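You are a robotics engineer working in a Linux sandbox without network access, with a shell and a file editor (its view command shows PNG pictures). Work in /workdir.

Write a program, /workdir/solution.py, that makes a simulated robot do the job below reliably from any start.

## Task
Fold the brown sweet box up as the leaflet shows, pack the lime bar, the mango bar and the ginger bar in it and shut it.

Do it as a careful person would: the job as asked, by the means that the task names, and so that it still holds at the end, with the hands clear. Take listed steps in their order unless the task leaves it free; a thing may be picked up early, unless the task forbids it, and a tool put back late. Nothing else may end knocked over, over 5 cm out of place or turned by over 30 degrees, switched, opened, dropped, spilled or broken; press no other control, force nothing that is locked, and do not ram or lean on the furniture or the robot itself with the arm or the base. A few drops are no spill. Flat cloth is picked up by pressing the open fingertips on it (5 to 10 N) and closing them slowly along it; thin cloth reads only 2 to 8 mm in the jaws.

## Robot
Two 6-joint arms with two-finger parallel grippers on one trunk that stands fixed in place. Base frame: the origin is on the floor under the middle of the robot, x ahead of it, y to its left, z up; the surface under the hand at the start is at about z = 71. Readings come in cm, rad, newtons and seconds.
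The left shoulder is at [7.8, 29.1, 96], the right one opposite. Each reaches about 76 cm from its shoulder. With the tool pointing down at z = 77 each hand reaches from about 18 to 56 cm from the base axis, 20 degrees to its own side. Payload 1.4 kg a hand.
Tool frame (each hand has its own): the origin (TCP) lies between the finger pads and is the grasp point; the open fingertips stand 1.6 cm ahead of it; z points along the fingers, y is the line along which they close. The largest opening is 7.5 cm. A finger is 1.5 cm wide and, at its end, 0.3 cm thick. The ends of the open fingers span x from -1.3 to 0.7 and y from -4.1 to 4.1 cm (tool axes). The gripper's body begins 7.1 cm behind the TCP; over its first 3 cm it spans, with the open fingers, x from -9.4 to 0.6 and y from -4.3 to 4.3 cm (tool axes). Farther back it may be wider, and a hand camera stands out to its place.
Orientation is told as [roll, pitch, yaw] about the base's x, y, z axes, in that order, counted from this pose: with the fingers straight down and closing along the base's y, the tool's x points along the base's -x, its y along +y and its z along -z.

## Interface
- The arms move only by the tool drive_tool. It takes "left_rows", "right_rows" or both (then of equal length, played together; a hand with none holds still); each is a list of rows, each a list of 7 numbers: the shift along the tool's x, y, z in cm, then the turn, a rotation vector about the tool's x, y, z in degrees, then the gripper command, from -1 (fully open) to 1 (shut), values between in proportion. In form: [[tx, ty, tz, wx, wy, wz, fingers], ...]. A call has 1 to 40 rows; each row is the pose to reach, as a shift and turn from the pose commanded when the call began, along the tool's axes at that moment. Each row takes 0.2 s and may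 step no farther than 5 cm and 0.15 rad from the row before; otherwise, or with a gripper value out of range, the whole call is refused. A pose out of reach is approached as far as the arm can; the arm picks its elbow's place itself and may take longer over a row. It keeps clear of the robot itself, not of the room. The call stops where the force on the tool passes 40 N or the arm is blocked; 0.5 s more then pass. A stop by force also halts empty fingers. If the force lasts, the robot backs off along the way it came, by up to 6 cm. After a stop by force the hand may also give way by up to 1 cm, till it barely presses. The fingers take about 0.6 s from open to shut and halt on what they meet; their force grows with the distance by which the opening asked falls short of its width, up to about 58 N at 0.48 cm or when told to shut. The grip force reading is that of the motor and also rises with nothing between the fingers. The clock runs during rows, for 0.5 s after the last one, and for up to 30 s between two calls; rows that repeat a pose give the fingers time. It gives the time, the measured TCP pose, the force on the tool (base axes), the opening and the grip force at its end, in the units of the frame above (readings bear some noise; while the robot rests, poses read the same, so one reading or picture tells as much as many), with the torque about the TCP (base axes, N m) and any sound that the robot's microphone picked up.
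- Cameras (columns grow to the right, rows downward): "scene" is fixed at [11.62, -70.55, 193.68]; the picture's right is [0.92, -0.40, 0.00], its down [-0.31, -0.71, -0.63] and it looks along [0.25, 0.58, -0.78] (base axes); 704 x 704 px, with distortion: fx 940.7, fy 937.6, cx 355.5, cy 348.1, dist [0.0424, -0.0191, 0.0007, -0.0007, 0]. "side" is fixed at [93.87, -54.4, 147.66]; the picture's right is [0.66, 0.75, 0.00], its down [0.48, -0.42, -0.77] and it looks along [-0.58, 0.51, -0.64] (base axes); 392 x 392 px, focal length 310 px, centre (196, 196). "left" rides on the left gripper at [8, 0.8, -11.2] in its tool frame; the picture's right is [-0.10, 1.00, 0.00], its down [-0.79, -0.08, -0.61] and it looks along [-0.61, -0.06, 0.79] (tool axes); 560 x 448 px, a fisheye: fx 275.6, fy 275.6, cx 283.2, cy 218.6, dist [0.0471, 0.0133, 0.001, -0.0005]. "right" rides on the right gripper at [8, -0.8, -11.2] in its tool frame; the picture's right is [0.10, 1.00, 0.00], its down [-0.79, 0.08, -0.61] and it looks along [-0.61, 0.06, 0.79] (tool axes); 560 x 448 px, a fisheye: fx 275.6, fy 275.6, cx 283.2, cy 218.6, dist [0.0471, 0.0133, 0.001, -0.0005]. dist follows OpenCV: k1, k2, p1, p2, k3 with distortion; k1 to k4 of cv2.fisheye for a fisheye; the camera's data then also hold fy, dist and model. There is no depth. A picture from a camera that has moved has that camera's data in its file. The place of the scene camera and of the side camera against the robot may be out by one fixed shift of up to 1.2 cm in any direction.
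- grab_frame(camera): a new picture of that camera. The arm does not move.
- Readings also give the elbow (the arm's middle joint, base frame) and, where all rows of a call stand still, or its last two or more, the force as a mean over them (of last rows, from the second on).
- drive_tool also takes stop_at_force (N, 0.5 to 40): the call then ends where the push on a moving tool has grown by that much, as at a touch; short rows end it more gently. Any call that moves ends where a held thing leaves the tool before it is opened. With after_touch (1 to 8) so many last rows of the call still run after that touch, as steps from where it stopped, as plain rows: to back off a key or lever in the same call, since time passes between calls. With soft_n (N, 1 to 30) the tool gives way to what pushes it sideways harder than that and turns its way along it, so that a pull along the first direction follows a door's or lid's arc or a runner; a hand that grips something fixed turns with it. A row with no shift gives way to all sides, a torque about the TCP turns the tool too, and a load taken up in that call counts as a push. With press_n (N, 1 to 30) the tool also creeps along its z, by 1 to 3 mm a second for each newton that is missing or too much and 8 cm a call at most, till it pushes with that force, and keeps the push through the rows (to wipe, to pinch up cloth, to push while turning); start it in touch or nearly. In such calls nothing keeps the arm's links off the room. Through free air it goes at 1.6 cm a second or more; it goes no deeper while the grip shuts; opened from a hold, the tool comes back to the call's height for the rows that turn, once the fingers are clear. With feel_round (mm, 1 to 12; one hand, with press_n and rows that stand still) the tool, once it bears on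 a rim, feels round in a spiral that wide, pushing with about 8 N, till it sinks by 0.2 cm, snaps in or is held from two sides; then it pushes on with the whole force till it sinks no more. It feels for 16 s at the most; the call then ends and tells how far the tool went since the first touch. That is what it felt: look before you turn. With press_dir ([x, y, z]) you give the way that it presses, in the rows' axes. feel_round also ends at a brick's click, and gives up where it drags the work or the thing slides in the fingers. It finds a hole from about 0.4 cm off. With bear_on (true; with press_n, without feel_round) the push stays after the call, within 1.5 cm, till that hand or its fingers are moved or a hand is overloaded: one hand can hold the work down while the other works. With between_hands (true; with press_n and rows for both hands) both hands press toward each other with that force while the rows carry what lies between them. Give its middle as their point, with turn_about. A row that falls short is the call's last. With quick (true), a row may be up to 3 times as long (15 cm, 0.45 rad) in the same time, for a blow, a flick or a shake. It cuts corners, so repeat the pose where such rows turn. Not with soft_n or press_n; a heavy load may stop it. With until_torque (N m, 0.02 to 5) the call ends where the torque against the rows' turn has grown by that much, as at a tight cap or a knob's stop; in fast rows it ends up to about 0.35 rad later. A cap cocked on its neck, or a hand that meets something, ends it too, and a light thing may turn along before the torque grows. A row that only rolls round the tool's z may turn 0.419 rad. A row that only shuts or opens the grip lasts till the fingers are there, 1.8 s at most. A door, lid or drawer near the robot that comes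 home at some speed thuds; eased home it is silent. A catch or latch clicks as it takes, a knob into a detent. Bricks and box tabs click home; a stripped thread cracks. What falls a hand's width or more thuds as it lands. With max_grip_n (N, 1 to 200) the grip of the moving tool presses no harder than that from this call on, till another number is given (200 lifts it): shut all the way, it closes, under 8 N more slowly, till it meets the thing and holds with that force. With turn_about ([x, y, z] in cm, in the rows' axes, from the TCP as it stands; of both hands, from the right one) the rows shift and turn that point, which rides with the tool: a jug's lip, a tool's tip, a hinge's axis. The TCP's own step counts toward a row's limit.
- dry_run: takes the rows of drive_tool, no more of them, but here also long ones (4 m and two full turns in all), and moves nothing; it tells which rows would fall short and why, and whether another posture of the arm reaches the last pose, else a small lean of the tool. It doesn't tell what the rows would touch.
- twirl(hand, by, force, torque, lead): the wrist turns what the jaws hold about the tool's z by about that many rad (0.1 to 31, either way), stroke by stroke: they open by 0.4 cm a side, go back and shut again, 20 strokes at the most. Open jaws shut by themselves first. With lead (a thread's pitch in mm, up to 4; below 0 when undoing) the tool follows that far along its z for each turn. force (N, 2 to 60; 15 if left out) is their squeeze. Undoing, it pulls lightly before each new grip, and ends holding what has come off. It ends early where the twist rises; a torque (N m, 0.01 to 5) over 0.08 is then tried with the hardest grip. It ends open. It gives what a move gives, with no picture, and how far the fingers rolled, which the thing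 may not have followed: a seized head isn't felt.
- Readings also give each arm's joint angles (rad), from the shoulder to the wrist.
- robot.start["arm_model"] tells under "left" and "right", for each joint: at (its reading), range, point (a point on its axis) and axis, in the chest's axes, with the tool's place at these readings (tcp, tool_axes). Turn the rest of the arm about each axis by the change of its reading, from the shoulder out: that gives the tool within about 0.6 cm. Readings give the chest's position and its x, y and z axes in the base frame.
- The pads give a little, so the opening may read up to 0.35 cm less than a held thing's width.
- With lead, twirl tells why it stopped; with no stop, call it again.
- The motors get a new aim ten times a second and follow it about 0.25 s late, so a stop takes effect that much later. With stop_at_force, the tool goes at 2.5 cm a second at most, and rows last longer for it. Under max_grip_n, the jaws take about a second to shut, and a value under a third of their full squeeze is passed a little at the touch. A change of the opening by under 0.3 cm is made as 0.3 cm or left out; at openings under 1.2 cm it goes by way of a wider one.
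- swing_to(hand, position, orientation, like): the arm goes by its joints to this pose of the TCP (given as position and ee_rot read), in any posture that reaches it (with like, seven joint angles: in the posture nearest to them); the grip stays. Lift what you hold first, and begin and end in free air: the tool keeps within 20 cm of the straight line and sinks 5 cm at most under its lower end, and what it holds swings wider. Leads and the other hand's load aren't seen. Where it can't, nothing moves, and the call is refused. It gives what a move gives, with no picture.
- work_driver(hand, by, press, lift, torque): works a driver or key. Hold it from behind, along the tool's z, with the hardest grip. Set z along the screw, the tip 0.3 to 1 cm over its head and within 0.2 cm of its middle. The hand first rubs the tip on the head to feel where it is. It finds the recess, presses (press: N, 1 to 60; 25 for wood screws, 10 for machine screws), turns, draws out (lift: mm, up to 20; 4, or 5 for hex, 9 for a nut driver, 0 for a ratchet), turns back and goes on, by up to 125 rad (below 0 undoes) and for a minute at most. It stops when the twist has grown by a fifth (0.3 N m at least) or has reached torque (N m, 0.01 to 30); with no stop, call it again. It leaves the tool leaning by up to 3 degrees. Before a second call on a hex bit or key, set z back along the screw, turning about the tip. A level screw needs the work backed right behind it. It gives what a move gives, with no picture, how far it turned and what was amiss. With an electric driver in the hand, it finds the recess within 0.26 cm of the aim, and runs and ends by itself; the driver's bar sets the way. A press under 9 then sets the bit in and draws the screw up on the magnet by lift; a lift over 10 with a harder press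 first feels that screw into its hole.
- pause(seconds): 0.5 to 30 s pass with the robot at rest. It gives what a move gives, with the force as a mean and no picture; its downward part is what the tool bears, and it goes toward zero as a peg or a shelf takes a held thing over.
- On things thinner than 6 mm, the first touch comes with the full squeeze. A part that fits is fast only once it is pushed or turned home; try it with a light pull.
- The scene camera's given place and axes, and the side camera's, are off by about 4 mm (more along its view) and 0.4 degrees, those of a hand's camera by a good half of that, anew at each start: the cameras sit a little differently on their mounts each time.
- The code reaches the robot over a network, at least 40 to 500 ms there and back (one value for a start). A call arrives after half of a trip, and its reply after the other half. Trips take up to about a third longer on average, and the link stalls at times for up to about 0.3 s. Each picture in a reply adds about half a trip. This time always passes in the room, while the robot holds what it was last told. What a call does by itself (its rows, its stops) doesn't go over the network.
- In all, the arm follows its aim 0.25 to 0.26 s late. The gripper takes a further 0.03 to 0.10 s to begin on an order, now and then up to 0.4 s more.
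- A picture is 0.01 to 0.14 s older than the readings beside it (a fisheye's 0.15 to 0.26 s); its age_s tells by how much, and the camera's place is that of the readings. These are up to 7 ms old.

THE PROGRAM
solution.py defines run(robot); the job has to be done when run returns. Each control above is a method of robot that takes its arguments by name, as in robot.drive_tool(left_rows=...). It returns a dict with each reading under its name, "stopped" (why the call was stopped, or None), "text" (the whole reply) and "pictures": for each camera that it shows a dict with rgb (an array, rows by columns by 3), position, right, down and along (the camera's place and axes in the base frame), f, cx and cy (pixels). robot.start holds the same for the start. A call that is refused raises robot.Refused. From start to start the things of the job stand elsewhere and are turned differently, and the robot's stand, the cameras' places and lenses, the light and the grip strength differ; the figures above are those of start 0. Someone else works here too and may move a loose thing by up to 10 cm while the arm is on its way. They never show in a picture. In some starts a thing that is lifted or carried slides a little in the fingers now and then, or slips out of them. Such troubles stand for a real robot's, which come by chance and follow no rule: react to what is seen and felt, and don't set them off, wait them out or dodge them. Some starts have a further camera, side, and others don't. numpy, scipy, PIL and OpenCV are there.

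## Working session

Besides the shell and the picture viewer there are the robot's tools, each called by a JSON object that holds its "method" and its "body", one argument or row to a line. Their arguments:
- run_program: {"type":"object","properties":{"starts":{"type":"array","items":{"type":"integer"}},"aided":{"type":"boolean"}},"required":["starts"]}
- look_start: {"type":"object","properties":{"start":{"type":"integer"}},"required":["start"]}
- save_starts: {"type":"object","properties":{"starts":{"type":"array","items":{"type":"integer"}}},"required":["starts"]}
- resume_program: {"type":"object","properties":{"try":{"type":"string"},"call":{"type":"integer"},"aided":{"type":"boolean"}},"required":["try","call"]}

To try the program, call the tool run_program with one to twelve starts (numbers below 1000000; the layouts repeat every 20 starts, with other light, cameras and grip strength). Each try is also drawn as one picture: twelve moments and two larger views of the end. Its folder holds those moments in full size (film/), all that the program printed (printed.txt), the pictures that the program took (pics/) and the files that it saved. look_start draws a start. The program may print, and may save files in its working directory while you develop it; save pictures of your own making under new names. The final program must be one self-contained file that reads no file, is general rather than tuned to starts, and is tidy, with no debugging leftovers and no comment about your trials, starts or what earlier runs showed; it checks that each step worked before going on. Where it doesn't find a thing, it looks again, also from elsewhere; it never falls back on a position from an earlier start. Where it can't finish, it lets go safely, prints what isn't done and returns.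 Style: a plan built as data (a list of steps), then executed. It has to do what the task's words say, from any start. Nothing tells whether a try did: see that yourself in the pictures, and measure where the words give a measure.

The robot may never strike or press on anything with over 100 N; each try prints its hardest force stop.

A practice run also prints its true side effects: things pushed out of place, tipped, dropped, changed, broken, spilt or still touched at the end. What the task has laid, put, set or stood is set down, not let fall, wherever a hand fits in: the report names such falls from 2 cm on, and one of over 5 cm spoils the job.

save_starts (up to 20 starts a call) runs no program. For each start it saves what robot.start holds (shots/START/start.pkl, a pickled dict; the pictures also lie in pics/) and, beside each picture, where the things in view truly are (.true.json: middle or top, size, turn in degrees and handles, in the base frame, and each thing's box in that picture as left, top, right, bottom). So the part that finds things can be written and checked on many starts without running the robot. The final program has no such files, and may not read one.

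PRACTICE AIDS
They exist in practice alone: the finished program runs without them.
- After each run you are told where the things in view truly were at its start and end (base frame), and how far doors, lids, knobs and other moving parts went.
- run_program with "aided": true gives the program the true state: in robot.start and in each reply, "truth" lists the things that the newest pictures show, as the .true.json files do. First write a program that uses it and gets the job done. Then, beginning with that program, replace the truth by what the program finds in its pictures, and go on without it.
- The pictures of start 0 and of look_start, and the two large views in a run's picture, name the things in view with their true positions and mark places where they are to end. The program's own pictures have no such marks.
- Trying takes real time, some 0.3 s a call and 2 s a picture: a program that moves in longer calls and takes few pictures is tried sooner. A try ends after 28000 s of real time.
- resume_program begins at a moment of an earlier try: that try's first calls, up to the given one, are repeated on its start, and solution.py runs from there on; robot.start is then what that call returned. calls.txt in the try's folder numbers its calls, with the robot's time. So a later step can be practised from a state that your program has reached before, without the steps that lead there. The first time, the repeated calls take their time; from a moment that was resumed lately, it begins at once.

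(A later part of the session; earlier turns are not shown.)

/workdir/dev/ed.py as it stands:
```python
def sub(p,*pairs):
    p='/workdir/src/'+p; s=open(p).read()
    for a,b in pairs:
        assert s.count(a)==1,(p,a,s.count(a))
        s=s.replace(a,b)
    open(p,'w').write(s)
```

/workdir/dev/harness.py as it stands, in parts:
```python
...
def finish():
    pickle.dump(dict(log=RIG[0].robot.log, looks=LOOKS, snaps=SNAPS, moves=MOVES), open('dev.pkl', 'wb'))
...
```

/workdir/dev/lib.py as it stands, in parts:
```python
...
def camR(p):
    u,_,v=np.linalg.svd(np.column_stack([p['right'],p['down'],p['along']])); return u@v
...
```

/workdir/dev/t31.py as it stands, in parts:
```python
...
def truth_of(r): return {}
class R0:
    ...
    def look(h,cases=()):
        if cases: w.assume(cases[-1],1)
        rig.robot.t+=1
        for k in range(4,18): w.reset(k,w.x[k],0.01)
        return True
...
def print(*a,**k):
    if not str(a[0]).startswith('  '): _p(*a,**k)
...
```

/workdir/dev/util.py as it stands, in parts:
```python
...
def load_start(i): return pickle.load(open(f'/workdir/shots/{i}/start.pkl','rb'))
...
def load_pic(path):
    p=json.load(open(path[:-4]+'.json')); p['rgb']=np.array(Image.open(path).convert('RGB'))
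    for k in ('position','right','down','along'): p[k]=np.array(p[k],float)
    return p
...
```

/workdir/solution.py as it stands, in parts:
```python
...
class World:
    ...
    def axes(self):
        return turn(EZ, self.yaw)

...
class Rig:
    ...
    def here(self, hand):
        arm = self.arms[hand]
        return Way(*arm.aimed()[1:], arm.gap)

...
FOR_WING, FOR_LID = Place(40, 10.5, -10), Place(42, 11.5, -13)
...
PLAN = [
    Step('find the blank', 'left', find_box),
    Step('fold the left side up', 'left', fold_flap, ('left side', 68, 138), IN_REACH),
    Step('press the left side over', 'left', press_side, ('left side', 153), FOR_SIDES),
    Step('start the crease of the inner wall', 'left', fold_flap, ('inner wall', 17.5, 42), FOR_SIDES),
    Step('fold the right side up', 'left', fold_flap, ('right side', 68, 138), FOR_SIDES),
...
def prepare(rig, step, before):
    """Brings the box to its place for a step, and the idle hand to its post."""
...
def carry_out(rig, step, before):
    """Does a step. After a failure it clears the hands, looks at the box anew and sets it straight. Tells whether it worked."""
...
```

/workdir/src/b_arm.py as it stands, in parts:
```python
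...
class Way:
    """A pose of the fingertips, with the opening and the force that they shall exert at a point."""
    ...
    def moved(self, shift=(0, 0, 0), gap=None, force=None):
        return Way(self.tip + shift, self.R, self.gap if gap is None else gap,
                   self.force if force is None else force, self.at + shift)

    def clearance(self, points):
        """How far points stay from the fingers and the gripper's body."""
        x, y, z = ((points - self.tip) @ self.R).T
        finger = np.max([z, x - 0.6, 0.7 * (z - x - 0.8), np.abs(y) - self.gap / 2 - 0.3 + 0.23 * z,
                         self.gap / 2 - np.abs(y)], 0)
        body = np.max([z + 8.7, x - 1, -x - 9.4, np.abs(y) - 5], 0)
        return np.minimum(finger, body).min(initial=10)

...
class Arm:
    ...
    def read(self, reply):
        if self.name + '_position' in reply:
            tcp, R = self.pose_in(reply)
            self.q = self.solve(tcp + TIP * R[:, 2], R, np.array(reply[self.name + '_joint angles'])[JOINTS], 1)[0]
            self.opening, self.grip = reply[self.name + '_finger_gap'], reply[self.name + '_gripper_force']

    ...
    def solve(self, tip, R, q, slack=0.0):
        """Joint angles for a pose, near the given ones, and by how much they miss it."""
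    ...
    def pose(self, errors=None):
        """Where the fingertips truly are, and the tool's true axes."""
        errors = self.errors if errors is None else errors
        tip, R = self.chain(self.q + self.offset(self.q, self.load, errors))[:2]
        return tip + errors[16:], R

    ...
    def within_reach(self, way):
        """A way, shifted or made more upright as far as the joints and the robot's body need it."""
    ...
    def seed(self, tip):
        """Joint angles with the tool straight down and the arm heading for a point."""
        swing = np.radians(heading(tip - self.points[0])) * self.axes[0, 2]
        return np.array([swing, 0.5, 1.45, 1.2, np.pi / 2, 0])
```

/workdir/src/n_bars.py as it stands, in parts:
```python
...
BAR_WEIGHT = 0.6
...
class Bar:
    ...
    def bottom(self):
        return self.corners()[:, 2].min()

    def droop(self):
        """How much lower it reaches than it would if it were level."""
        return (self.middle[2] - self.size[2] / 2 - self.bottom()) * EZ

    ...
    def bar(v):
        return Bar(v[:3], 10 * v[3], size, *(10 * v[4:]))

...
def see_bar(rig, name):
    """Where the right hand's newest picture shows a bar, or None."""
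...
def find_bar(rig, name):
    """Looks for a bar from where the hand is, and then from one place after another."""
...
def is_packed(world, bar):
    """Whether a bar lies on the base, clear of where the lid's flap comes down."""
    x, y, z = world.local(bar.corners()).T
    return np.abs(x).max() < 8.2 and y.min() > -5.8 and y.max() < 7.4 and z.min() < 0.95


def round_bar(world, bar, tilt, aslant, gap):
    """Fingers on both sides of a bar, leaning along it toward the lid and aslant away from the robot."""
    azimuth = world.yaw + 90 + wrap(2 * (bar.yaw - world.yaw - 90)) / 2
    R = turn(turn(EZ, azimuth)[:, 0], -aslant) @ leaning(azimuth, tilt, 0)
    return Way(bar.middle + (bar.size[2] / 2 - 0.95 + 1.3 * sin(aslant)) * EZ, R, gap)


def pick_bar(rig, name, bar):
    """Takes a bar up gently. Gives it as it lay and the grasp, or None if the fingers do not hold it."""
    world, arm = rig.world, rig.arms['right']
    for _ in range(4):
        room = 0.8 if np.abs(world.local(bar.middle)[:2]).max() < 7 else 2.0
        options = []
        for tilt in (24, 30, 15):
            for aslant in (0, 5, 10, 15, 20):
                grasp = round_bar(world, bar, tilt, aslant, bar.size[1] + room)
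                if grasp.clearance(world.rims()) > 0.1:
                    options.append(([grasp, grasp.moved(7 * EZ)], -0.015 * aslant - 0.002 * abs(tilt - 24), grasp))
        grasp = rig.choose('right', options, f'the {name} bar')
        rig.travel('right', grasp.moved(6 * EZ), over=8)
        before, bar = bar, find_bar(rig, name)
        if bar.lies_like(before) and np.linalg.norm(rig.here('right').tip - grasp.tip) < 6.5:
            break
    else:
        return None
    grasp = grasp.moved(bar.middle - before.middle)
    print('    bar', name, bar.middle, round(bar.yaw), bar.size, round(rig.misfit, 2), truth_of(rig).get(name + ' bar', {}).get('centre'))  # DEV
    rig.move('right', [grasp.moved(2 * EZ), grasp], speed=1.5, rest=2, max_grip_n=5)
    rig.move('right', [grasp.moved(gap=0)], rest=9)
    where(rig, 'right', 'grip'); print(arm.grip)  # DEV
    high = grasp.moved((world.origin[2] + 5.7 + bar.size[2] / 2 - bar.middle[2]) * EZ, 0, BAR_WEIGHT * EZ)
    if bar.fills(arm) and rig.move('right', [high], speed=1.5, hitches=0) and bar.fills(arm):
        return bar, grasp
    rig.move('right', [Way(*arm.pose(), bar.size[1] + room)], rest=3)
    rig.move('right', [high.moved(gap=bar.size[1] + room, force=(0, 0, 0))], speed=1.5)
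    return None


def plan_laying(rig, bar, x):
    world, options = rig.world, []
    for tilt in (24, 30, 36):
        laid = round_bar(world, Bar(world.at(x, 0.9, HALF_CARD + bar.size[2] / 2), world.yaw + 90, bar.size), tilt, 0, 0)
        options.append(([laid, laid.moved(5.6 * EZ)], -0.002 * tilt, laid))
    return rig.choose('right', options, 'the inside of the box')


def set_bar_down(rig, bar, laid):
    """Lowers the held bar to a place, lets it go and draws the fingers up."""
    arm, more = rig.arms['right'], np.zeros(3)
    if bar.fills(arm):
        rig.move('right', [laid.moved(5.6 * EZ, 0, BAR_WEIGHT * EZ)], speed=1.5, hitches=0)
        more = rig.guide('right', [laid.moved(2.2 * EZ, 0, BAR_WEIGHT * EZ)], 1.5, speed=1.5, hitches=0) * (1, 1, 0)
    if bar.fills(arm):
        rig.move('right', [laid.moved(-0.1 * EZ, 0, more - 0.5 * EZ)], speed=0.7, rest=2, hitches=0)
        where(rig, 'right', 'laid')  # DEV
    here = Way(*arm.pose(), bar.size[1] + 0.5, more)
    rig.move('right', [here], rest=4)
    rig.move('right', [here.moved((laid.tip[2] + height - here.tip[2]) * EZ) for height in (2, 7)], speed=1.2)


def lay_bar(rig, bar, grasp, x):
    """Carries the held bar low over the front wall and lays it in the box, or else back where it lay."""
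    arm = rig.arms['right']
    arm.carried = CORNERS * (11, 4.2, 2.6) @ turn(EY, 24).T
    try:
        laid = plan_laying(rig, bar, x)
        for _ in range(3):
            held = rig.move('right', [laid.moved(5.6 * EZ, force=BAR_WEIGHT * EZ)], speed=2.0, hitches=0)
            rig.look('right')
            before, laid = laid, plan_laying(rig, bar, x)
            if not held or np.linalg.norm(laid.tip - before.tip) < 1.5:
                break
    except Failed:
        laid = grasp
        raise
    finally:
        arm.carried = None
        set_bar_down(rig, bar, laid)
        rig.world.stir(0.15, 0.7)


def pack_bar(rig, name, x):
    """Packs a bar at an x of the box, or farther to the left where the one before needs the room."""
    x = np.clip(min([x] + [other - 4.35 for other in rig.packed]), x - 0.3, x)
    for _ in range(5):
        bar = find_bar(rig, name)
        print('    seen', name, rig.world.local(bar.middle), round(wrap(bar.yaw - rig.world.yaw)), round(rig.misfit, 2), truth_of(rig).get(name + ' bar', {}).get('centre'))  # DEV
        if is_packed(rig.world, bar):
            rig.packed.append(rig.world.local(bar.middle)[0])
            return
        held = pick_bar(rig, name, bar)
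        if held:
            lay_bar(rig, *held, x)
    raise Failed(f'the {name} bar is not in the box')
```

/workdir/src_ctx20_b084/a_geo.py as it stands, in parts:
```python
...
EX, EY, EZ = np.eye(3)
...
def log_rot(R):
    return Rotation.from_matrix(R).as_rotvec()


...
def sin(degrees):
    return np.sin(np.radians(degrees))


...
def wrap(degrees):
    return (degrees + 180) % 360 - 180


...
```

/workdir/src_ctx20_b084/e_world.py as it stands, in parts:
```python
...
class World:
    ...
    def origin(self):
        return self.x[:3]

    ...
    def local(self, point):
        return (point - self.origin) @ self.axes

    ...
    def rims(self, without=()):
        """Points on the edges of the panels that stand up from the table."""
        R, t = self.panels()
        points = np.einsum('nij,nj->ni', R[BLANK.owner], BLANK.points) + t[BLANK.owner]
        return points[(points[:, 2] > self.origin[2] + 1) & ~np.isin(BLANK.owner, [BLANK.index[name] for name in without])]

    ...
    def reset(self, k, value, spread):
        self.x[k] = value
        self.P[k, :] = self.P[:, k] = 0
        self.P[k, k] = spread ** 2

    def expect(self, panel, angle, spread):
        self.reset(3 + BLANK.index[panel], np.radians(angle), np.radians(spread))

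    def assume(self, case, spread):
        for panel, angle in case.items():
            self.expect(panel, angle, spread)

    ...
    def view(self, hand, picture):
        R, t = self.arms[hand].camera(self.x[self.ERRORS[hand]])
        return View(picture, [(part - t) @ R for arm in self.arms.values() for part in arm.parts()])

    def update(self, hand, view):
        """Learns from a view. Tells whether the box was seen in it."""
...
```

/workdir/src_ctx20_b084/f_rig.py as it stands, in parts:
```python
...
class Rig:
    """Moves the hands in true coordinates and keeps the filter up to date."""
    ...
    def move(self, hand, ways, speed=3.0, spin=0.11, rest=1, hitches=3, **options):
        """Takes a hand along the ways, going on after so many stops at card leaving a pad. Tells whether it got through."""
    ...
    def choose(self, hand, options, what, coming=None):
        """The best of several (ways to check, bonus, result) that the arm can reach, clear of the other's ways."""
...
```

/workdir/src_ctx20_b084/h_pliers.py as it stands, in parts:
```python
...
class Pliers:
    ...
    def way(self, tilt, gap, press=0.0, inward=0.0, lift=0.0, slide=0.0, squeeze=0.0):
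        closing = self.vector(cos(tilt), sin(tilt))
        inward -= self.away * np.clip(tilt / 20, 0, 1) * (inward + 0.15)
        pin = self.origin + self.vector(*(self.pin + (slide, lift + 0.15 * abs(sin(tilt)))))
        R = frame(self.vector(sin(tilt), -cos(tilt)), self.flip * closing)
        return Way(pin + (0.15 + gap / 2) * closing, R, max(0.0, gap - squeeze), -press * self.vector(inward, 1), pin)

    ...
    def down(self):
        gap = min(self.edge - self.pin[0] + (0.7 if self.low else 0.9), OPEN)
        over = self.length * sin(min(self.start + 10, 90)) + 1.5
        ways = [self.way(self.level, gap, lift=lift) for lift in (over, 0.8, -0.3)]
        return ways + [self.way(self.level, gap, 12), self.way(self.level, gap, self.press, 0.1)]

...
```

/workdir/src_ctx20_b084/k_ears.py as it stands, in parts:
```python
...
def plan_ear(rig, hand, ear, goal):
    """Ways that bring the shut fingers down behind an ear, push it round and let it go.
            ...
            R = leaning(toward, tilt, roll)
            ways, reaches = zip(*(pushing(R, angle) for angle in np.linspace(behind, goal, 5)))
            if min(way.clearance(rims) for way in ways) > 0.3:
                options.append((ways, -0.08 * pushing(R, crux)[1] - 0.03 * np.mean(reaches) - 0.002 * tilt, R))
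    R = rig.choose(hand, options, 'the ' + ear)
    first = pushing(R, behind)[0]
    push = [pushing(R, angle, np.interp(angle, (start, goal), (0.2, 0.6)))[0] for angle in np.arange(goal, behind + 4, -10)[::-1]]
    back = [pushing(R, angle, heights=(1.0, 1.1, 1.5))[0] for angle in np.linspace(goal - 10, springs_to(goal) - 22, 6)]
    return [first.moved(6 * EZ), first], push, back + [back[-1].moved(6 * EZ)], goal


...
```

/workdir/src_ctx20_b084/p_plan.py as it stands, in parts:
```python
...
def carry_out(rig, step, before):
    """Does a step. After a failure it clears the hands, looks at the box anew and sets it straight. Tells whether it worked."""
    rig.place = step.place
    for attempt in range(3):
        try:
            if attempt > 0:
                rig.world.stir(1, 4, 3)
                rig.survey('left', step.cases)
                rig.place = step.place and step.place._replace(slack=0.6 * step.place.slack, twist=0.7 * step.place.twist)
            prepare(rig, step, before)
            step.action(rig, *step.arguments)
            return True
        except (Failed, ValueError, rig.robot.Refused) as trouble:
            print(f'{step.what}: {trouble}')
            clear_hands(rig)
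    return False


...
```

```bash
cd /workdir/dev && cat > /tmp/e3.py <<'EOF'
from ed import sub
sub('n_bars.py',
('''    """Whether a bar lies on the base, clear of where the lid's flap comes down."""
''','''    """Whether a bar lies on the base, clear of where the lid and its flap come down."""
'''),
("and y.max() < 7.4 and z.min() < 0.95","and y.max() < 7.4 and z.min() < 0.95 and z.max() < 4.6"),
('''def pick_bar(rig, name, bar):
''','''def plan_grasp(rig, name, bar):
    """A grasp by a bar's middle. One that leans is taken so that it hangs nearer to level over the box."""
    world, options = rig.world, []
    rooms = (2.0, 1.4, 0.8) if bar.pitch else (0.8,) if np.abs(world.local(bar.middle)[:2]).max() < 7 else (2.0,)
    best = np.clip(24 + bar.pitch * np.sign(sin(bar.yaw - world.yaw)), 8, 38)
    for tilt in {24, 30, 15, best}:
        for aslant in (0, 5, 10, 15, 20):
            grasps = [round_bar(world, bar, tilt, aslant, bar.size[1] + room) for room in rooms]
            for grasp in [grasp for grasp in grasps if grasp.clearance(world.rims()) > 0.1][:1]:
                options.append(([grasp, grasp.moved(7 * EZ)], -0.015 * aslant - 0.002 * abs(tilt - best), grasp))
    return rig.choose('right', options, f'the {name} bar')


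def pick_bar(rig, name, bar):
'''),
('''        room = 0.8 if np.abs(world.local(bar.middle)[:2]).max() < 7 else 2.0
        options = []
        for tilt in (24, 30, 15):
            for aslant in (0, 5, 10, 15, 20):
                grasp = round_bar(world, bar, tilt, aslant, bar.size[1] + room)
                if grasp.clearance(world.rims()) > 0.1:
                    options.append(([grasp, grasp.moved(7 * EZ)], -0.015 * aslant - 0.002 * abs(tilt - 24), grasp))
        grasp = rig.choose('right', options, f'the {name} bar')
''','''        grasp = plan_grasp(rig, name, bar)
'''),
("print('    bar', name, bar.middle, round(bar.yaw), bar.size,","print('    bar', name, bar.middle, round(bar.yaw), round(bar.pitch), bar.size,"),
("high = grasp.moved((world.origin[2] + 5.7 + bar.size[2] / 2 - bar.middle[2]) * EZ, 0, BAR_WEIGHT * EZ)",
 "high = grasp.moved((world.origin[2] + 5.7 - bar.bottom()) * EZ, 0, BAR_WEIGHT * EZ)"),
('''    rig.move('right', [Way(*arm.pose(), bar.size[1] + room)], rest=3)
    rig.move('right', [high.moved(gap=bar.size[1] + room, force=(0, 0, 0))], speed=1.5)
''','''    rig.move('right', [Way(*arm.pose(), grasp.gap)], rest=3)
    rig.move('right', [high.moved(gap=grasp.gap, force=(0, 0, 0))], speed=1.5)
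'''),
("options.append(([laid, laid.moved(5.6 * EZ)], -0.002 * tilt, laid))","options.append(([laid, laid.moved(5.6 * EZ + bar.droop())], -0.002 * tilt, laid))"),
('''    """Lowers the held bar to a place, lets it go and draws the fingers up."""''','''    """Lowers the held bar to a place, where it turns level between the pads, lets it go and draws the fingers up."""'''),
("rig.move('right', [laid.moved(5.6 * EZ, 0, BAR_WEIGHT * EZ)], speed=1.5, hitches=0)","rig.move('right', [laid.moved(5.6 * EZ + bar.droop(), 0, BAR_WEIGHT * EZ)], speed=1.5, hitches=0)"),
("[laid.moved(2.2 * EZ, 0, BAR_WEIGHT * EZ)]","[laid.moved(2.2 * EZ + bar.droop(), 0, BAR_WEIGHT * EZ)]"),
("held = rig.move('right', [laid.moved(5.6 * EZ, force=BAR_WEIGHT * EZ)]","held = rig.move('right', [laid.moved(5.6 * EZ + bar.droop(), force=BAR_WEIGHT * EZ)]"),
("round(wrap(bar.yaw - rig.world.yaw)), round(rig.misfit, 2)","round(wrap(bar.yaw - rig.world.yaw)), round(bar.pitch), round(rig.misfit, 2)"),
)
sub('k_ears.py',
("    return [first.moved(6 * EZ), first], push, back + [back[-1].moved(6 * EZ)], goal\n",
 "    above, away = (rig.arms[hand].within_reach(way.moved(6 * EZ)) for way in (first, back[-1]))\n    return [above, first], push, back + [away], goal\n"))
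EOF
PYTHONPATH=. python3 /tmp/e3.py; cd ..; cat > dev/t62.py <<'EOF'
"""leaning bar in 084_start52, replayed through the filter"""
exec(open('/workdir/dev/lib.py').read())
rig=Rig(types.SimpleNamespace(start=load_start(12))); w=rig.world; arm=rig.arms['right']
ANG={'left side':89.5,'right side':89.5,'left front ear':89.5,'right front ear':89.5,'left back ear':85.5,'right back ear':85.2,'front wall':89.5,'wall top':84,'inner wall':95,'back wall':42.4,'lid':0,'left lid wing':96.5,'right lid wing':93.7,'lid flap':63.4}
for k,(v,s) in enumerate(zip((42.7,11.5,73.15,np.radians(-14)),(.05,.05,.05,.005))): w.reset(k,v,s)
w.assume(ANG,1); w.placed=True
arm.mount=arm.mount
gaps={1102:0,1136:0,1148:0}
ims=[]
for n in (1102,1136,1163,1139,1142,1148,1152,1156,1159,1163,1174,1179,1183,1186,1191,1195,1198,1201,1205,1208,1211,1215,1218,1222):
    p=load_pic(f'/workdir/runs/084_start52/pics/{n}_right.png'); Rc=camR(p); t=np.array(p['position'])
    R=Rc@arm.mount[0].T; tip=t-R@arm.mount[1]
    arm.q,m=arm.solve(tip,R,arm.seed(tip),1); arm.aim=arm.q.copy(); arm.opening=gaps.get(n,5.6)
    rig.view=w.view('right',p); ok=w.update('right',rig.view)
    b=see_bar(rig,'lime')
    fl=min([m for m,x in rig.fits if x.pitch==0],default=9); pi=min([m for m,x in rig.fits if x.pitch!=0],default=9)
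    s=''
    if b is not None:
        try: g=plan_grasp(rig,'lime',b); s=f'grasp tilt {np.degrees(np.arccos(-g.R[2,2])):.0f} gap {g.gap:.1f} droop {b.droop()[2]:.1f}'
        except Failed as e: s=str(e)
    print(n,ok,'tip',tip,f'flat {fl:.2f} lean {pi:.2f}',None if b is None else (b.middle,round(b.yaw),round(b.pitch)),s)
EOF
python3 dev/t62.py
```

```text
1102 False tip [44.15 11.73 80.53] flat 0.23 lean 9.00 (array([ 43.2 , -11.25,  73.84]), 82, 0) grasp tilt 24 gap 5.6 droop 0.0
1136 True tip [41.99  8.78 82.33] flat 0.09 lean 9.00 (array([ 45.86, -10.47,  74.37]), 87, 0) grasp tilt 24 gap 5.6 droop 0.0
1163 True tip [42.92 11.41 85.63] flat 0.17 lean 0.23 (array([48.64,  1.83, 75.4 ]), 174, 0) the right hand cannot reach the lime bar
1139 False tip [ 45.65 -11.35  80.13] flat 0.13 lean 9.00 (array([ 46.26, -10.73,  73.87]), 88, 0) grasp tilt 24 gap 5.6 droop 0.0
1142 False tip [ 45.01 -10.99  80.04] flat 0.11 lean 9.00 (array([ 46.21, -10.56,  73.93]), 88, 0) grasp tilt 24 gap 5.6 droop 0.0
1148 False tip [46.99  4.22 80.38] flat 9.00 lean 0.18 (array([47.62,  0.58, 76.34]), 79, 24) grasp tilt 38 gap 5.6 droop 1.9
1152 True tip [47.28  4.43 81.34] flat 0.36 lean 0.15 (array([49.94, -1.59, 76.17]), 85, 22) grasp tilt 38 gap 5.6 droop 1.7
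1156 True tip [48.74 -7.79 82.36] flat 0.80 lean 0.17 (array([49.98, -1.56, 76.14]), 88, 21) grasp tilt 38 gap 5.6 droop 1.7
1159 True tip [ 45.42 -15.63  85.16] flat 0.79 lean 0.18 (array([50.14, -1.59, 76.07]), 87, 20) grasp tilt 38 gap 5.6 droop 1.6
1163 True tip [42.92 11.41 85.63] flat 0.21 lean 0.25 (array([48.76,  2.42, 75.46]), 163, 0) the right hand cannot reach the lime bar
1174 True tip [ 45.02 -15.95  85.46] flat 0.78 lean 0.20 (array([50.1 , -1.39, 76.06]), 88, 20) grasp tilt 38 gap 5.6 droop 1.6
1179 True tip [42.17 13.   86.  ] flat 0.16 lean 0.26 (array([51.7 , -0.94, 74.41]), 38, 0) grasp tilt 24 gap 5.6 droop 0.0
1183 True tip [51.8  -0.83 80.92] flat 0.60 lean 0.17 (array([49.87, -2.02, 76.17]), 87, 23) grasp tilt 38 gap 5.6 droop 1.8
1186 True tip [ 45.03 -16.13  85.52] flat 0.78 lean 0.19 (array([50.23, -1.63, 76.06]), 87, 20) grasp tilt 38 gap 5.6 droop 1.6
1191 True tip [42.67 12.83 85.79] flat 0.14 lean 0.27 (array([51.74, -1.23, 74.47]), 41, 0) grasp tilt 24 gap 5.6 droop 0.0
1195 True tip [52.01 -0.89 80.76] flat 0.62 lean 0.18 (array([49.94, -2.08, 76.17]), 87, 23) grasp tilt 38 gap 5.6 droop 1.8
1198 True tip [ 45.83 -15.84  85.57] flat 0.79 lean 0.19 (array([50.21, -1.65, 76.06]), 88, 20) grasp tilt 38 gap 5.6 droop 1.6
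1201 True tip [42.91 12.79 85.6 ] flat 0.14 lean 0.28 (array([51.84, -1.28, 74.46]), 41, 0) grasp tilt 24 gap 5.6 droop 0.0
1205 True tip [52.29 -0.95 80.57] flat 0.64 lean 0.18 (array([49.94, -2.08, 76.2 ]), 87, 23) grasp tilt 38 gap 5.6 droop 1.8
1208 True tip [ 45.87 -15.77  85.31] flat 0.79 lean 0.18 (array([50.17, -1.63, 76.07]), 87, 20) grasp tilt 38 gap 5.6 droop 1.6
1211 True tip [42.58 12.84 85.57] flat 0.14 lean 0.26 (array([51.94, -1.26, 74.46]), 41, 0) grasp tilt 24 gap 5.6 droop 0.0
1215 True tip [52.33 -0.93 80.8 ] flat 0.63 lean 0.19 (array([49.86, -1.99, 76.28]), 86, 22) grasp tilt 38 gap 5.6 droop 1.7
1218 True tip [ 45.77 -15.79  85.44] flat 0.80 lean 0.18 (array([50.21, -1.7 , 76.1 ]), 87, 21) grasp tilt 38 gap 5.6 droop 1.6
1222 True tip [42.56 12.57 85.31] flat 0.26 lean 0.70 (array([51.84, -1.94, 74.87]), 60, 0) grasp tilt 24 gap 5.6 droop 0.0
```

```bash
cd /workdir/dev && cat > /tmp/e4.py <<'EOF'
from ed import sub
sub('n_bars.py',
("[here.moved((laid.tip[2] + height - here.tip[2]) * EZ) for height in (2, 7)]","[here.moved(max(0, laid.tip[2] + height - here.tip[2]) * EZ) for height in (2, 7)]"))
EOF
PYTHONPATH=. python3 /tmp/e4.py; cd ..; cat > dev/x6.py <<'EOF'
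def drop(rig,name,x,y):
    for _ in range(3):
        held=pick_bar(rig,name,find_bar(rig,name))
        if held: break
    bar,grasp=held; laid=plan_laying(rig,bar,x)
    way=laid.moved(5.6*EZ+rig.world.axes@(0,y-0.9,0),force=BAR_WEIGHT*EZ)
    rig.move('right',[way],speed=2.0,hitches=0)
    rig.move('right',[way.moved(gap=5)],rest=4)
    rig.look('right'); print('DROPPED',name,y,{k:v for k,v in truth_of(rig).get(name+' bar',{}).items() if k in('centre','yaw','tilt')})
    rig.move('right',[way.moved(1.4*EZ,gap=4.1,force=(0,0,0))])
def main(rig):
    rig.place=FOR_LID
    for k,(name,x,y) in enumerate(CASES):
        step=PLAN[21+k]
        prepare(rig,step,PLAN[20+k])
        try: drop(rig,name,x,y)
        except Exception as e: print('drop failed',repr(e))
        print(name,carry_out(rig,step,step),{k:v for k,v in truth_of(rig).get(name+' bar',{}).items() if k in('centre','yaw','tilt')}); finish()
CASES=(('lime',3.0,-9.6),('mango',0.1,-4.8),('ginger',-4.4,-7.6))
EOF
LIMIT=1500 python3 dev/mk.py dev/x6.py 081_start36:lime; python3 dev/t31.py | tail -3
```

```text
081_start36 1048 lime
pack the ginger bar True 25s box [42.  11.5] -13
shut the box True 89s box [42.  11.5] -13
544 1475.1999999999964
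```

{"method": "resume_program", "body": {
  "try": "081_start36",
  "call": 1048,
  "aided": true
}}

```text
start 36: the program ran to its end; ended at 2633 s after 134 calls; force stops 5, the hardest at 40 N; side effects: none; picture: runs/085_start36/film.png
truly, at the start (base frame, cm): brown sweet box middle [46.3, 16.4, 73.1], turned 31.0 degrees; lime bar middle [45.4, -12.5, 74.7], turned -88.0 degrees; brown sweet box inside top [46.2, 16.6, 73.3], turned 31.0 degrees; mango bar middle [53.4, -12.3, 74.7], turned -88.0 degrees; ginger bar middle [61.4, -12.0, 74.7], turned -88.0 degrees; brown sweet box left back ear middle [32.4, 19.2, 73.1], turned to 0.0 degrees (shut 90.0, open 0.0); brown sweet box back wall middle [41.4, 24.6, 73.1], turned to -0.0 degrees (shut 90.0, open 0.0); brown sweet box left side middle [37.2, 11.1, 73.1], turned to 0.0 degrees (shut 90.0, open 0.0); brown sweet box left lid wing middle [28.6, 27.8, 73.1], turned to 0.0 degrees (shut 90.0, open 0.0); brown sweet box lid middle [36.9, 32.4, 73.1], turned to -0.0 degrees (shut 90.0, open 0.0); wooden tray middle [28.0, -41.5, 74.1], turned 0.0 degrees; brown sweet box right back ear middle [50.5, 29.9, 73.1], turned to 0.0 degrees (shut 90.0, open 0.0); brown sweet box left front ear middle [42.2, 2.7, 73.1], turned to -0.0 degrees (shut 90.0, open 0.0); brown sweet box right lid wing middle [44.9, 37.4, 73.1], turned to 0.0 degrees (shut 90.0, open 0.0); brown sweet box right side middle [55.3, 21.8, 73.1], turned to -0.0 degrees (shut 90.0, open 0.0); brown sweet box front wall middle [51.1, 8.2, 73.1], turned to -0.0 degrees (shut 90.0, open 0.0)
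truly, at the end (base frame, cm): brown sweet box middle [40.8, 10.2, 73.1], turned -14.0 degrees; lime bar middle [45.7, 10.1, 74.1], turned -105.0 degrees; brown sweet box inside top [40.8, 10.3, 73.3], turned -14.0 degrees; mango bar middle [41.5, 11.1, 74.1], turned -102.0 degrees; ginger bar middle [36.7, 11.8, 74.1], turned -104.0 degrees; brown sweet box left side middle [32.9, 12.2, 75.5], turned to 89.7 degrees (shut 90.0, open 0.0); brown sweet box left back ear middle [37.1, 18.3, 75.5], turned to 86.6 degrees (shut 90.0, open 0.0); brown sweet box wall top middle [39.1, 3.5, 77.9], turned to 82.7 degrees (shut 90.0, open 0.0); brown sweet box left front ear middle [34.0, 4.8, 75.5], turned to 89.6 degrees (shut 90.0, open 0.0); brown sweet box inner wall middle [39.2, 3.9, 75.6], turned to 96.4 degrees (shut 90.0, open 0.0); brown sweet box front wall middle [39.0, 3.2, 75.5], turned to 89.4 degrees (shut 90.0, open 0.0); brown sweet box back wall middle [43.0, 18.8, 74.8], turned to 44.1 degrees (shut 90.0, open 0.0); brown sweet box right back ear middle [47.9, 15.6, 75.5], turned to 85.2 degrees (shut 90.0, open 0.0); brown sweet box right front ear middle [44.2, 2.2, 75.6], turned to 89.6 degrees (shut 90.0, open 0.0); brown sweet box right side middle [48.7, 8.1, 75.5], turned to 88.8 degrees (shut 90.0, open 0.0); brown sweet box left lid wing middle [37.0, 25.8, 82.6], turned to 96.1 degrees (shut 90.0, open 0.0)
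truly, parts that move: brown sweet box left back ear turns from 90 (shut) to 0 (open) degrees: 0 at the start, -27.9 to 148.6 on the way, 86.6 at the end; brown sweet box back wall turns from 90 (shut) to 0 (open) degrees: -0 at the start, -0.3 to 90.6 on the way, 44.1 at the end; brown sweet box left side turns from 90 (shut) to 0 (open) degrees: 0 at the start, 0 to 146.4 on the way, 89.7 at the end; brown sweet box left lid wing turns from 90 (shut) to 0 (open) degrees: 0 at the start, 0 to 161.3 on the way, 96.1 at the end; brown sweet box lid turns from 90 (shut) to 0 (open) degrees: -0 at the start, -0.6 to 9.4 on the way, 0.5 at the end; brown sweet box right back ear turns from 90 (shut) to 0 (open) degrees: 0 at the start, -4.5 to 144.5 on the way, 85.2 at the end; brown sweet box left front ear turns from 90 (shut) to 0 (open) degrees: -0 at the start, -27.9 to 147.5 on the way, 89.6 at the end; brown sweet box right lid wing turns from 90 (shut) to 0 (open) degrees: 0 at the start, 0 to 156.9 on the way, 87.9 at the end
real s 340 cpu 29
```

```bash
cd /workdir; cat runs/085_start36/out.txt | cut -c1-190
```

```text
resumed lime 1048 mismatch 0.01
   #1049  left hand out of reach, approached as far as the arm can=row 7 (row 7: joint 4 at its end (1 is at the shoulder); short by 2.2 cm and 0.087 rad)
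  #1054 r 0.75/175 box 41.8 10.2 -14 err(0.7 0.1 -0.3 0 t0) ls 91/91 lfe 89/90 lbe 88/87 rs 90/89 rfe 89/90 rbe 86/85 fw 89/89 wt 79/83 iw 102/96 bw 45/44 lf 66 llw 95 rlw 90
  #1057 r 0.66/73 box 41.7 10.2 -14 err(0.6 0.1 -0.3 0 t0) wt 79/83 iw 102/96
  #1060 r 0.65/72 box 41.6 10.2 -14 err(0.5 0.1 -0.3 0 t0) wt 79/83 iw 102/96
    bar lime [ 45.74 -12.34  73.97] 93 0 [9.6 3.6 1.7] 0.06 [45.4, -12.5, 74.7]
    grip r tip [  9.29 -20.89   0.96] z [-0.12  0.39 -0.91] dq [-0.1  0.1 -0.   0.1 -0.3 -0. ] gap 3.59
5.1
  #1067 r NOT SEEN 0.44/102 box 41.6 10.2 -14 err(0.5 0.1 -0.3 0 t0) wt 79/83 iw 102/96
DROPPED lime -9.6 {'centre': [41.8, -0.3, 76.8], 'yaw': -104.0, 'tilt': 40}
  #1070 r NOT SEEN 0.46/129 box 41.6 10.2 -14 err(0.5 0.1 -0.3 0 t0) wt 79/83 iw 102/96
    seen lime [ 3.11 -9.99  3.63] 90 31 0.18 [41.8, -0.3, 76.8]
  #1073 r 0.56/172 box 41.6 10.1 -14 err(0.5 -0.0 -0.3 0 t0) wt 79/83 iw 102/96
    bar lime [42.37 -0.58 76.56] 76 32 [9.6 3.6 1.7] 0.21 [41.8, -0.3, 76.8]
    grip r tip [  3.18 -10.38   3.34] z [-0.01  0.61 -0.79] dq [-0.1  0.3  0.2 -0.1 -0.1 -0.1] gap 3.59
4.6
  #1079 r 0.76/138 box 41.6 10.1 -14 err(0.5 -0.1 -0.3 0 t0) wt 79/83 iw 102/96
      force [0.07 0.24 0.62] miss [0.07 0.19 0.11]    #1081 true {'iw': 96.4}
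    laid r tip [4.59 0.94 1.16] z [ 0.    0.41 -0.91] dq [ 0.  -0.9  1.  -0.7  0.   0.3] gap 3.59
  #1086 r 0.77/151 box 41.6 10.2 -14 err(0.5 0.1 -0.3 0 t0) wt 79/83 iw 102/96
    seen lime [4.63 1.16 0.93] 90 0 0.09 [45.8, 10.1, 74.1]
lime True {'centre': [45.8, 10.1, 74.1], 'yaw': -104.0, 'tilt': 0}
  #1088 r 0.77/155 box 41.6 10.2 -14 err(0.5 0.1 -0.3 0 t0) wt 79/83 iw 102/96
  #1091 r 0.62/72 box 41.5 10.1 -14 err(0.4 -0.0 -0.2 0 t0) wt 79/83 iw 102/96
  #1095 r 0.74/59 box 41.5 10.1 -14 err(0.4 -0.0 -0.2 0 t0) wt 79/83 iw 102/96
  #1098 r 0.65/69 box 41.5 10.0 -14 err(0.4 -0.1 -0.2 0 t0) wt 79/83 iw 102/96
    bar mango [ 48.03 -14.41  73.9 ] 88 0 [9.6 3.6 1.7] 0.07 [47.7, -14.5, 74.7]
    grip r tip [ 12.22 -22.26   0.88] z [-0.09  0.4  -0.91] dq [-0.3  0.1 -0.1  0.2 -0.5 -0. ] gap 3.59
7.1
  #1105 r 0.56/138 box 41.5 10.0 -14 err(0.4 -0.1 -0.1 0 t0) wt 79/83 iw 102/96
DROPPED mango -4.8 {'centre': [40.3, 6.2, 77.1], 'yaw': -104.0, 'tilt': 40}
  #1108 r 0.58/154 box 41.5 10.0 -14 err(0.4 -0.1 -0.1 0 t0) wt 79/83 iw 102/96
    seen mango [ 0.24 -3.74  3.62] 90 -40 0.26 [40.3, 6.2, 77.1]
  #1111 r WIDE 0.68/143 box 41.6 10.2 -13 err(0.5 0.1 -0.2 1 t0) wt 79/83 iw 102/96
    bar mango [40.78  6.15 76.97] 78 -42 [9.6 3.6 1.7] 0.19 [40.3, 6.2, 77.1]
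    grip r tip [ 0.03 -4.42  3.36] z [-0.    0.13 -0.99] dq [-0.   0.3  0.7 -0.4 -0.1 -0.1] gap 3.59
6.0
  #1117 r 0.74/141 box 41.6 10.2 -14 err(0.5 0.1 -0.2 0 t0) wt 79/83 iw 102/96
      force [-0.05 -0.06  1.6 ] miss [0.04 0.08 0.21]    #1120 true {'iw': 96.4}
    laid r tip [-0.13  0.66  0.56] z [-0.01  0.4  -0.92] dq [-0.  -0.   0.6 -0.1 -0.2  0.1] gap 3.59
  #1125 r 0.72/149 box 41.6 10.2 -14 err(0.5 0.1 -0.2 0 t0) wt 79/83 iw 102/96
    seen mango [-0.19  1.35  0.61] 90 0 0.17 [41.2, 11.2, 74.1]
mango True {'centre': [41.2, 11.2, 74.1], 'yaw': -104.0, 'tilt': 0}
  #1127 r 0.72/150 box 41.6 10.2 -14 err(0.5 0.1 -0.2 0 t0) wt 79/83 iw 102/96
  #1130 r 0.59/73 box 41.6 10.1 -14 err(0.5 0.0 -0.1 0 t0) wt 79/83 iw 102/96
  #1134 r 0.58/72 box 41.5 10.1 -14 err(0.4 -0.0 -0.1 0 t0) wt 79/83 iw 102/96
    bar ginger [ 61.79 -11.88  73.83] 92 0 [9.6 3.6 1.7] 0.08 [61.4, -12.0, 74.7]
    grip r tip [ 25.08 -16.56   1.14] z [-0.    0.53 -0.85] dq [-0.3 -0.  -0.2  0.1 -0.3 -0. ] gap 3.74
6.9
   #1137 STOP row 4 (right hand): the held thing left the tool
  #1141 r 0.60/77 box 41.5 10.1 -14 err(0.4 -0.0 -0.1 0 t0) wt 79/83 iw 102/96
  #1145 r 0.59/74 box 41.5 10.1 -14 err(0.4 -0.0 -0.1 0 t0) wt 79/83 iw 102/96
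    bar ginger [ 61.9  -11.88  73.86] 94 0 [9.6 3.6 1.7] 0.08 [61.5, -12.1, 74.7]
    grip r tip [ 25.   -16.27   1.18] z [-0.01  0.53 -0.85] dq [ 0.  -0.4  0.4 -0.3 -0.3 -0. ] gap 3.77
5.3
   #1148 STOP row 4 (right hand): the held thing left the tool
  #1152 r 0.58/71 box 41.5 10.1 -14 err(0.4 -0.0 -0.1 0 t0) wt 79/83 iw 102/96
  #1157 r 0.62/73 box 41.5 10.1 -14 err(0.4 -0.0 -0.1 0 t0) wt 79/83 iw 102/96
    bar ginger [ 61.99 -11.98  73.89] 94 0 [9.6 3.6 1.7] 0.08 [61.6, -12.2, 74.7]
    grip r tip [ 25.24 -16.33   1.28] z [-0.01  0.53 -0.85] dq [ 0.  -0.1 -0.4  0.2 -0.2 -0. ] gap 3.73
7.4
   #1160 STOP row 7 (right hand): the held thing left the tool
drop failed TypeError('cannot unpack non-iterable NoneType object')
  #1164 r 0.55/69 box 41.5 10.1 -14 err(0.4 -0.0 -0.1 0 t0) wt 79/83 iw 102/96
    seen ginger [ 25.83 -16.42   0.9 ] 109 0 0.07 [62.2, -12.2, 74.7]
  #1169 r 0.54/61 box 41.5 10.1 -14 err(0.4 -0.0 -0.1 0 t0) wt 79/83 iw 102/96
    bar ginger [ 62.5  -12.01  73.94] 95 0 [9.6 3.6 1.7] 0.07 [62.2, -12.2, 74.7]
    grip r tip [ 25.82 -16.13   1.55] z [ 0.1   0.47 -0.88] dq [ 0.1 -0.4  0.1 -0.4  0.1  0.1] gap 3.74
6.9
  #1175 r 0.76/129 box 41.5 10.1 -14 err(0.4 -0.0 -0.1 0 t0) wt 79/83 iw 102/96
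      force [ 0.07 -0.09  0.49] miss [ 0.03 -0.12 -0.08]    #1177 true {'iw': 96.4}
   #1178 STOP row 7 (right hand): the held thing left the tool
    laid r tip [-4.54  1.    1.11] z [ 0.    0.41 -0.91] dq [0. 0. 0. 0. 0. 0.] gap 3.59
  #1182 r 0.70/139 box 41.2 10.1 -14 err(0.4 -0.1 -0.1 -0 t0) wt 79/83 iw 102/96 llw 99/96
    seen ginger [-4.45  0.81  1.04] 91 0 0.07 [36.7, 11.8, 74.1]
ginger True {'centre': [36.7, 11.8, 74.1], 'yaw': -104.0, 'tilt': 0}
```

```bash
cd /workdir && cat > dev/t64.py <<'EOF'
"""how far within_reach moves the hover poses of the ears"""
exec(open('/workdir/dev/lib.py').read())
rng=np.random.default_rng(0)
for trial in range(10):
    rig=Rig(types.SimpleNamespace(start=load_start(trial))); w=rig.world
    p=(40.5+rng.uniform(-1.7,1.7),17.5+rng.uniform(-1.7,1.7),73.15,np.radians(-10+rng.uniform(-5,5)))
    for k,v in enumerate(p): w.reset(k,v,0.05)
    w.assume({'left side':84,'right side':80,'inner wall':21},1)
    out=[]
    for hand,ear in (('left','left back ear'),('left','right back ear'),('right','left front ear'),('right','right front ear')):
        for a in (0,30):
            w.expect(ear,a,1)
            try:
                down,push,back,goal=plan_ear(rig,hand,ear,148)
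                d=lambda u,v:(round(float(np.linalg.norm(u.tip-v.tip-6*EZ)),1),round(float(np.degrees(np.linalg.norm(log_rot(u.R@v.R.T))))))
                out.append((d(down[0],down[1]),d(back[-1],back[-2])))
            except Failed as e: out.append('FAIL')
        w.expect(ear,86,1)
    print(np.round(p[:2],1),round(np.degrees(p[3])),[('-' if o==((0,0),(0,0)) else o) for o in out],flush=True)
EOF
timeout 200 python3 dev/t64.py
```

```text
[41.  16.7] -15 ['-', '-', ((1.5, 0), (0.0, 0)), '-', '-', '-', '-', '-']
[38.9 18.6] -6 ['-', '-', '-', '-', '-', '-', '-', '-']
[40.9 18.3] -10 ['-', '-', '-', '-', '-', '-', '-', '-']
[42.  18.6] -15 ['-', '-', '-', '-', '-', '-', '-', '-']
[41.7 15.9] -8 ['-', '-', '-', '-', ((1.0, 0), (0.0, 0)), '-', '-', '-']
[39.4 18.7] -10 ['-', '-', '-', '-', '-', '-', '-', '-']
[39.8 17.2] -15 ['-', '-', '-', '-', '-', '-', '-', '-']
[39.2 18.1] -9 ['-', '-', '-', '-', 'FAIL', 'FAIL', '-', 'FAIL']
[40.9 17.1] -5 ['-', '-', '-', '-', '-', '-', '-', '-']
[42.1 18.1] -8 ['-', '-', '-', '-', '-', '-', '-', '-']
```

```bash
cd /workdir && sed -i 's/    for attempt in range(3):/    for attempt in range(4):/' src/p_plan.py && python3 dev/t31.py | tail -2 && python3 dev/final.py && python3 -m pyflakes solution.py 2>/dev/null | head; diff final_084.py solution.py | grep -c '^[<>]'; cp -r src src_ctx20_b086 && cp solution.py final_086.py; diff final_084.py solution.py | grep '^>' | cut -c1-160
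```

```text
shut the box True 89s box [42.  11.5] -13
544 1475.1999999999964
2270 lines
99
> LEAST_ELBOW = 0.45
>         seed = np.r_[seed[:2], max(seed[2], LEAST_ELBOW), seed[3:]]
>             if true[2] < LEAST_ELBOW:
>     above, away = (rig.arms[hand].within_reach(way.moved(6 * EZ)) for way in (first, back[-1]))
>     return [above, first], push, back + [away], goal
> # The ways that a bar may lie: its size along, across and upward, a guess at its pitch, and how unlikely that is.
> POSTURES = ((BAR, 0, 0), (BAR[[0, 2, 1]], 0, 0.05), (BAR, 35, 0.1), (BAR, -35, 0.1))
>     """A bar that lies on its face or on its side, or leans on something with one end."""
>     def __init__(self, middle, yaw, size, pitch=0.0):
>         self.middle, self.yaw, self.size, self.pitch = np.asarray(middle, float), yaw, size, pitch
>         return self.middle + (CORNERS * self.size) @ (turn(EZ, self.yaw) @ turn(EY, -self.pitch)).T
> 
>     def bottom(self):
>         return self.corners()[:, 2].min()
> 
>     def droop(self):
>         """How much lower it reaches than it would if it were level."""
>         return (self.middle[2] - self.size[2] / 2 - self.bottom()) * EZ
>         turned = abs(wrap(2 * (self.yaw - other.yaw))) / 2
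>         return np.linalg.norm(self.middle - other.middle) < 0.8 and turned < 4 and self.size[1] == other.size[1]
> def fit_bar(outline, eye, size, pitch, table, in_sight):
>     """The bar whose shadow, cast from the camera on the outline's plane, matches it. Gives the misfit too.
> 
>     With a pitch of 0 it is kept level; any other is a first guess.
>     """
>     def bar(v):
>         return Bar(v[:3], 10 * v[3], size, *(10 * v[4:]))
> 
>         rays = bar(v).corners() - eye
>         return np.r_[over * np.where(over > 0, weight, 1), 0.03 * distance * (bar(v).bottom() - table - 0.6)]
>     v = np.r_[x, y, table + 0.6 + size[2] / 2, (yaw + 90 * (a < b)) / 10, [pitch / 10] if pitch else []]
>         weight = np.where(in_sight(bar(v).corners()), 1, 0.02)[spans(v).argmax(0)]
>     return np.sqrt((misfit(v) ** 2).sum() / weight.sum()) + (weight.mean() < 0.5), bar(v)
>             for size, pitch, doubt in POSTURES:
>                 misfit, bar = fit_bar(outline, eye, size, pitch, table, in_sight)
>                 if -0.7 < bar.bottom() - table < 2.7 and (pitch == 0 or 12 < abs(bar.pitch) < 70):
>     """Whether a bar lies on the base, clear of where the lid and its flap come down."""
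>     return np.abs(x).max() < 8.2 and y.min() > -5.8 and y.max() < 7.4 and z.min() < 0.95 and z.max() < 4.6
> def plan_grasp(rig, name, bar):
>     """A grasp by a bar's middle. One that leans is taken so that it hangs nearer to level over the box."""
>     world, options = rig.world, []
>     rooms = (2.0, 1.4, 0.8) if bar.pitch else (0.8,) if np.abs(world.local(bar.middle)[:2]).max() < 7 else (2.0,)
>     best = np.clip(24 + bar.pitch * np.sign(sin(bar.yaw - world.yaw)), 8, 38)
>     for tilt in {24, 30, 15, best}:
>         for aslant in (0, 5, 10, 15, 20):
>             grasps = [round_bar(world, bar, tilt, aslant, bar.size[1] + room) for room in rooms]
>             for grasp in [grasp for grasp in grasps if grasp.clearance(world.rims()) > 0.1][:1]:
>                 options.append(([grasp, grasp.moved(7 * EZ)], -0.015 * aslant - 0.002 * abs(tilt - best), grasp))
>     return rig.choose('right', options, f'the {name} bar')
> 
> 
>         grasp = plan_grasp(rig, name, bar)
>     high = grasp.moved((world.origin[2] + 5.7 - bar.bottom()) * EZ, 0, BAR_WEIGHT * EZ)
>     rig.move('right', [Way(*arm.pose(), grasp.gap)], rest=3)
>     rig.move('right', [high.moved(gap=grasp.gap, force=(0, 0, 0))], speed=1.5)
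>         options.append(([laid, laid.moved(5.6 * EZ + bar.droop())], -0.002 * tilt, laid))
>     """Lowers the held bar to a place, where it turns level between the pads, lets it go and draws the fingers up."""
>         rig.move('right', [laid.moved(5.6 * EZ + bar.droop(), 0, BAR_WEIGHT * EZ)], speed=1.5, hitches=0)
>         more = rig.guide('right', [laid.moved(2.2 * EZ + bar.droop(), 0, BAR_WEIGHT * EZ)], 1.5, speed=1.5, hitches=0) * (1, 1, 0)
>     rig.move('right', [here.moved(max(0, laid.tip[2] + height - here.tip[2]) * EZ) for height in (2, 7)], speed=1.2)
>             held = rig.move('right', [laid.moved(5.6 * EZ + bar.droop(), force=BAR_WEIGHT * EZ)], speed=2.0, hitches=0)
>     for attempt in range(4):
```

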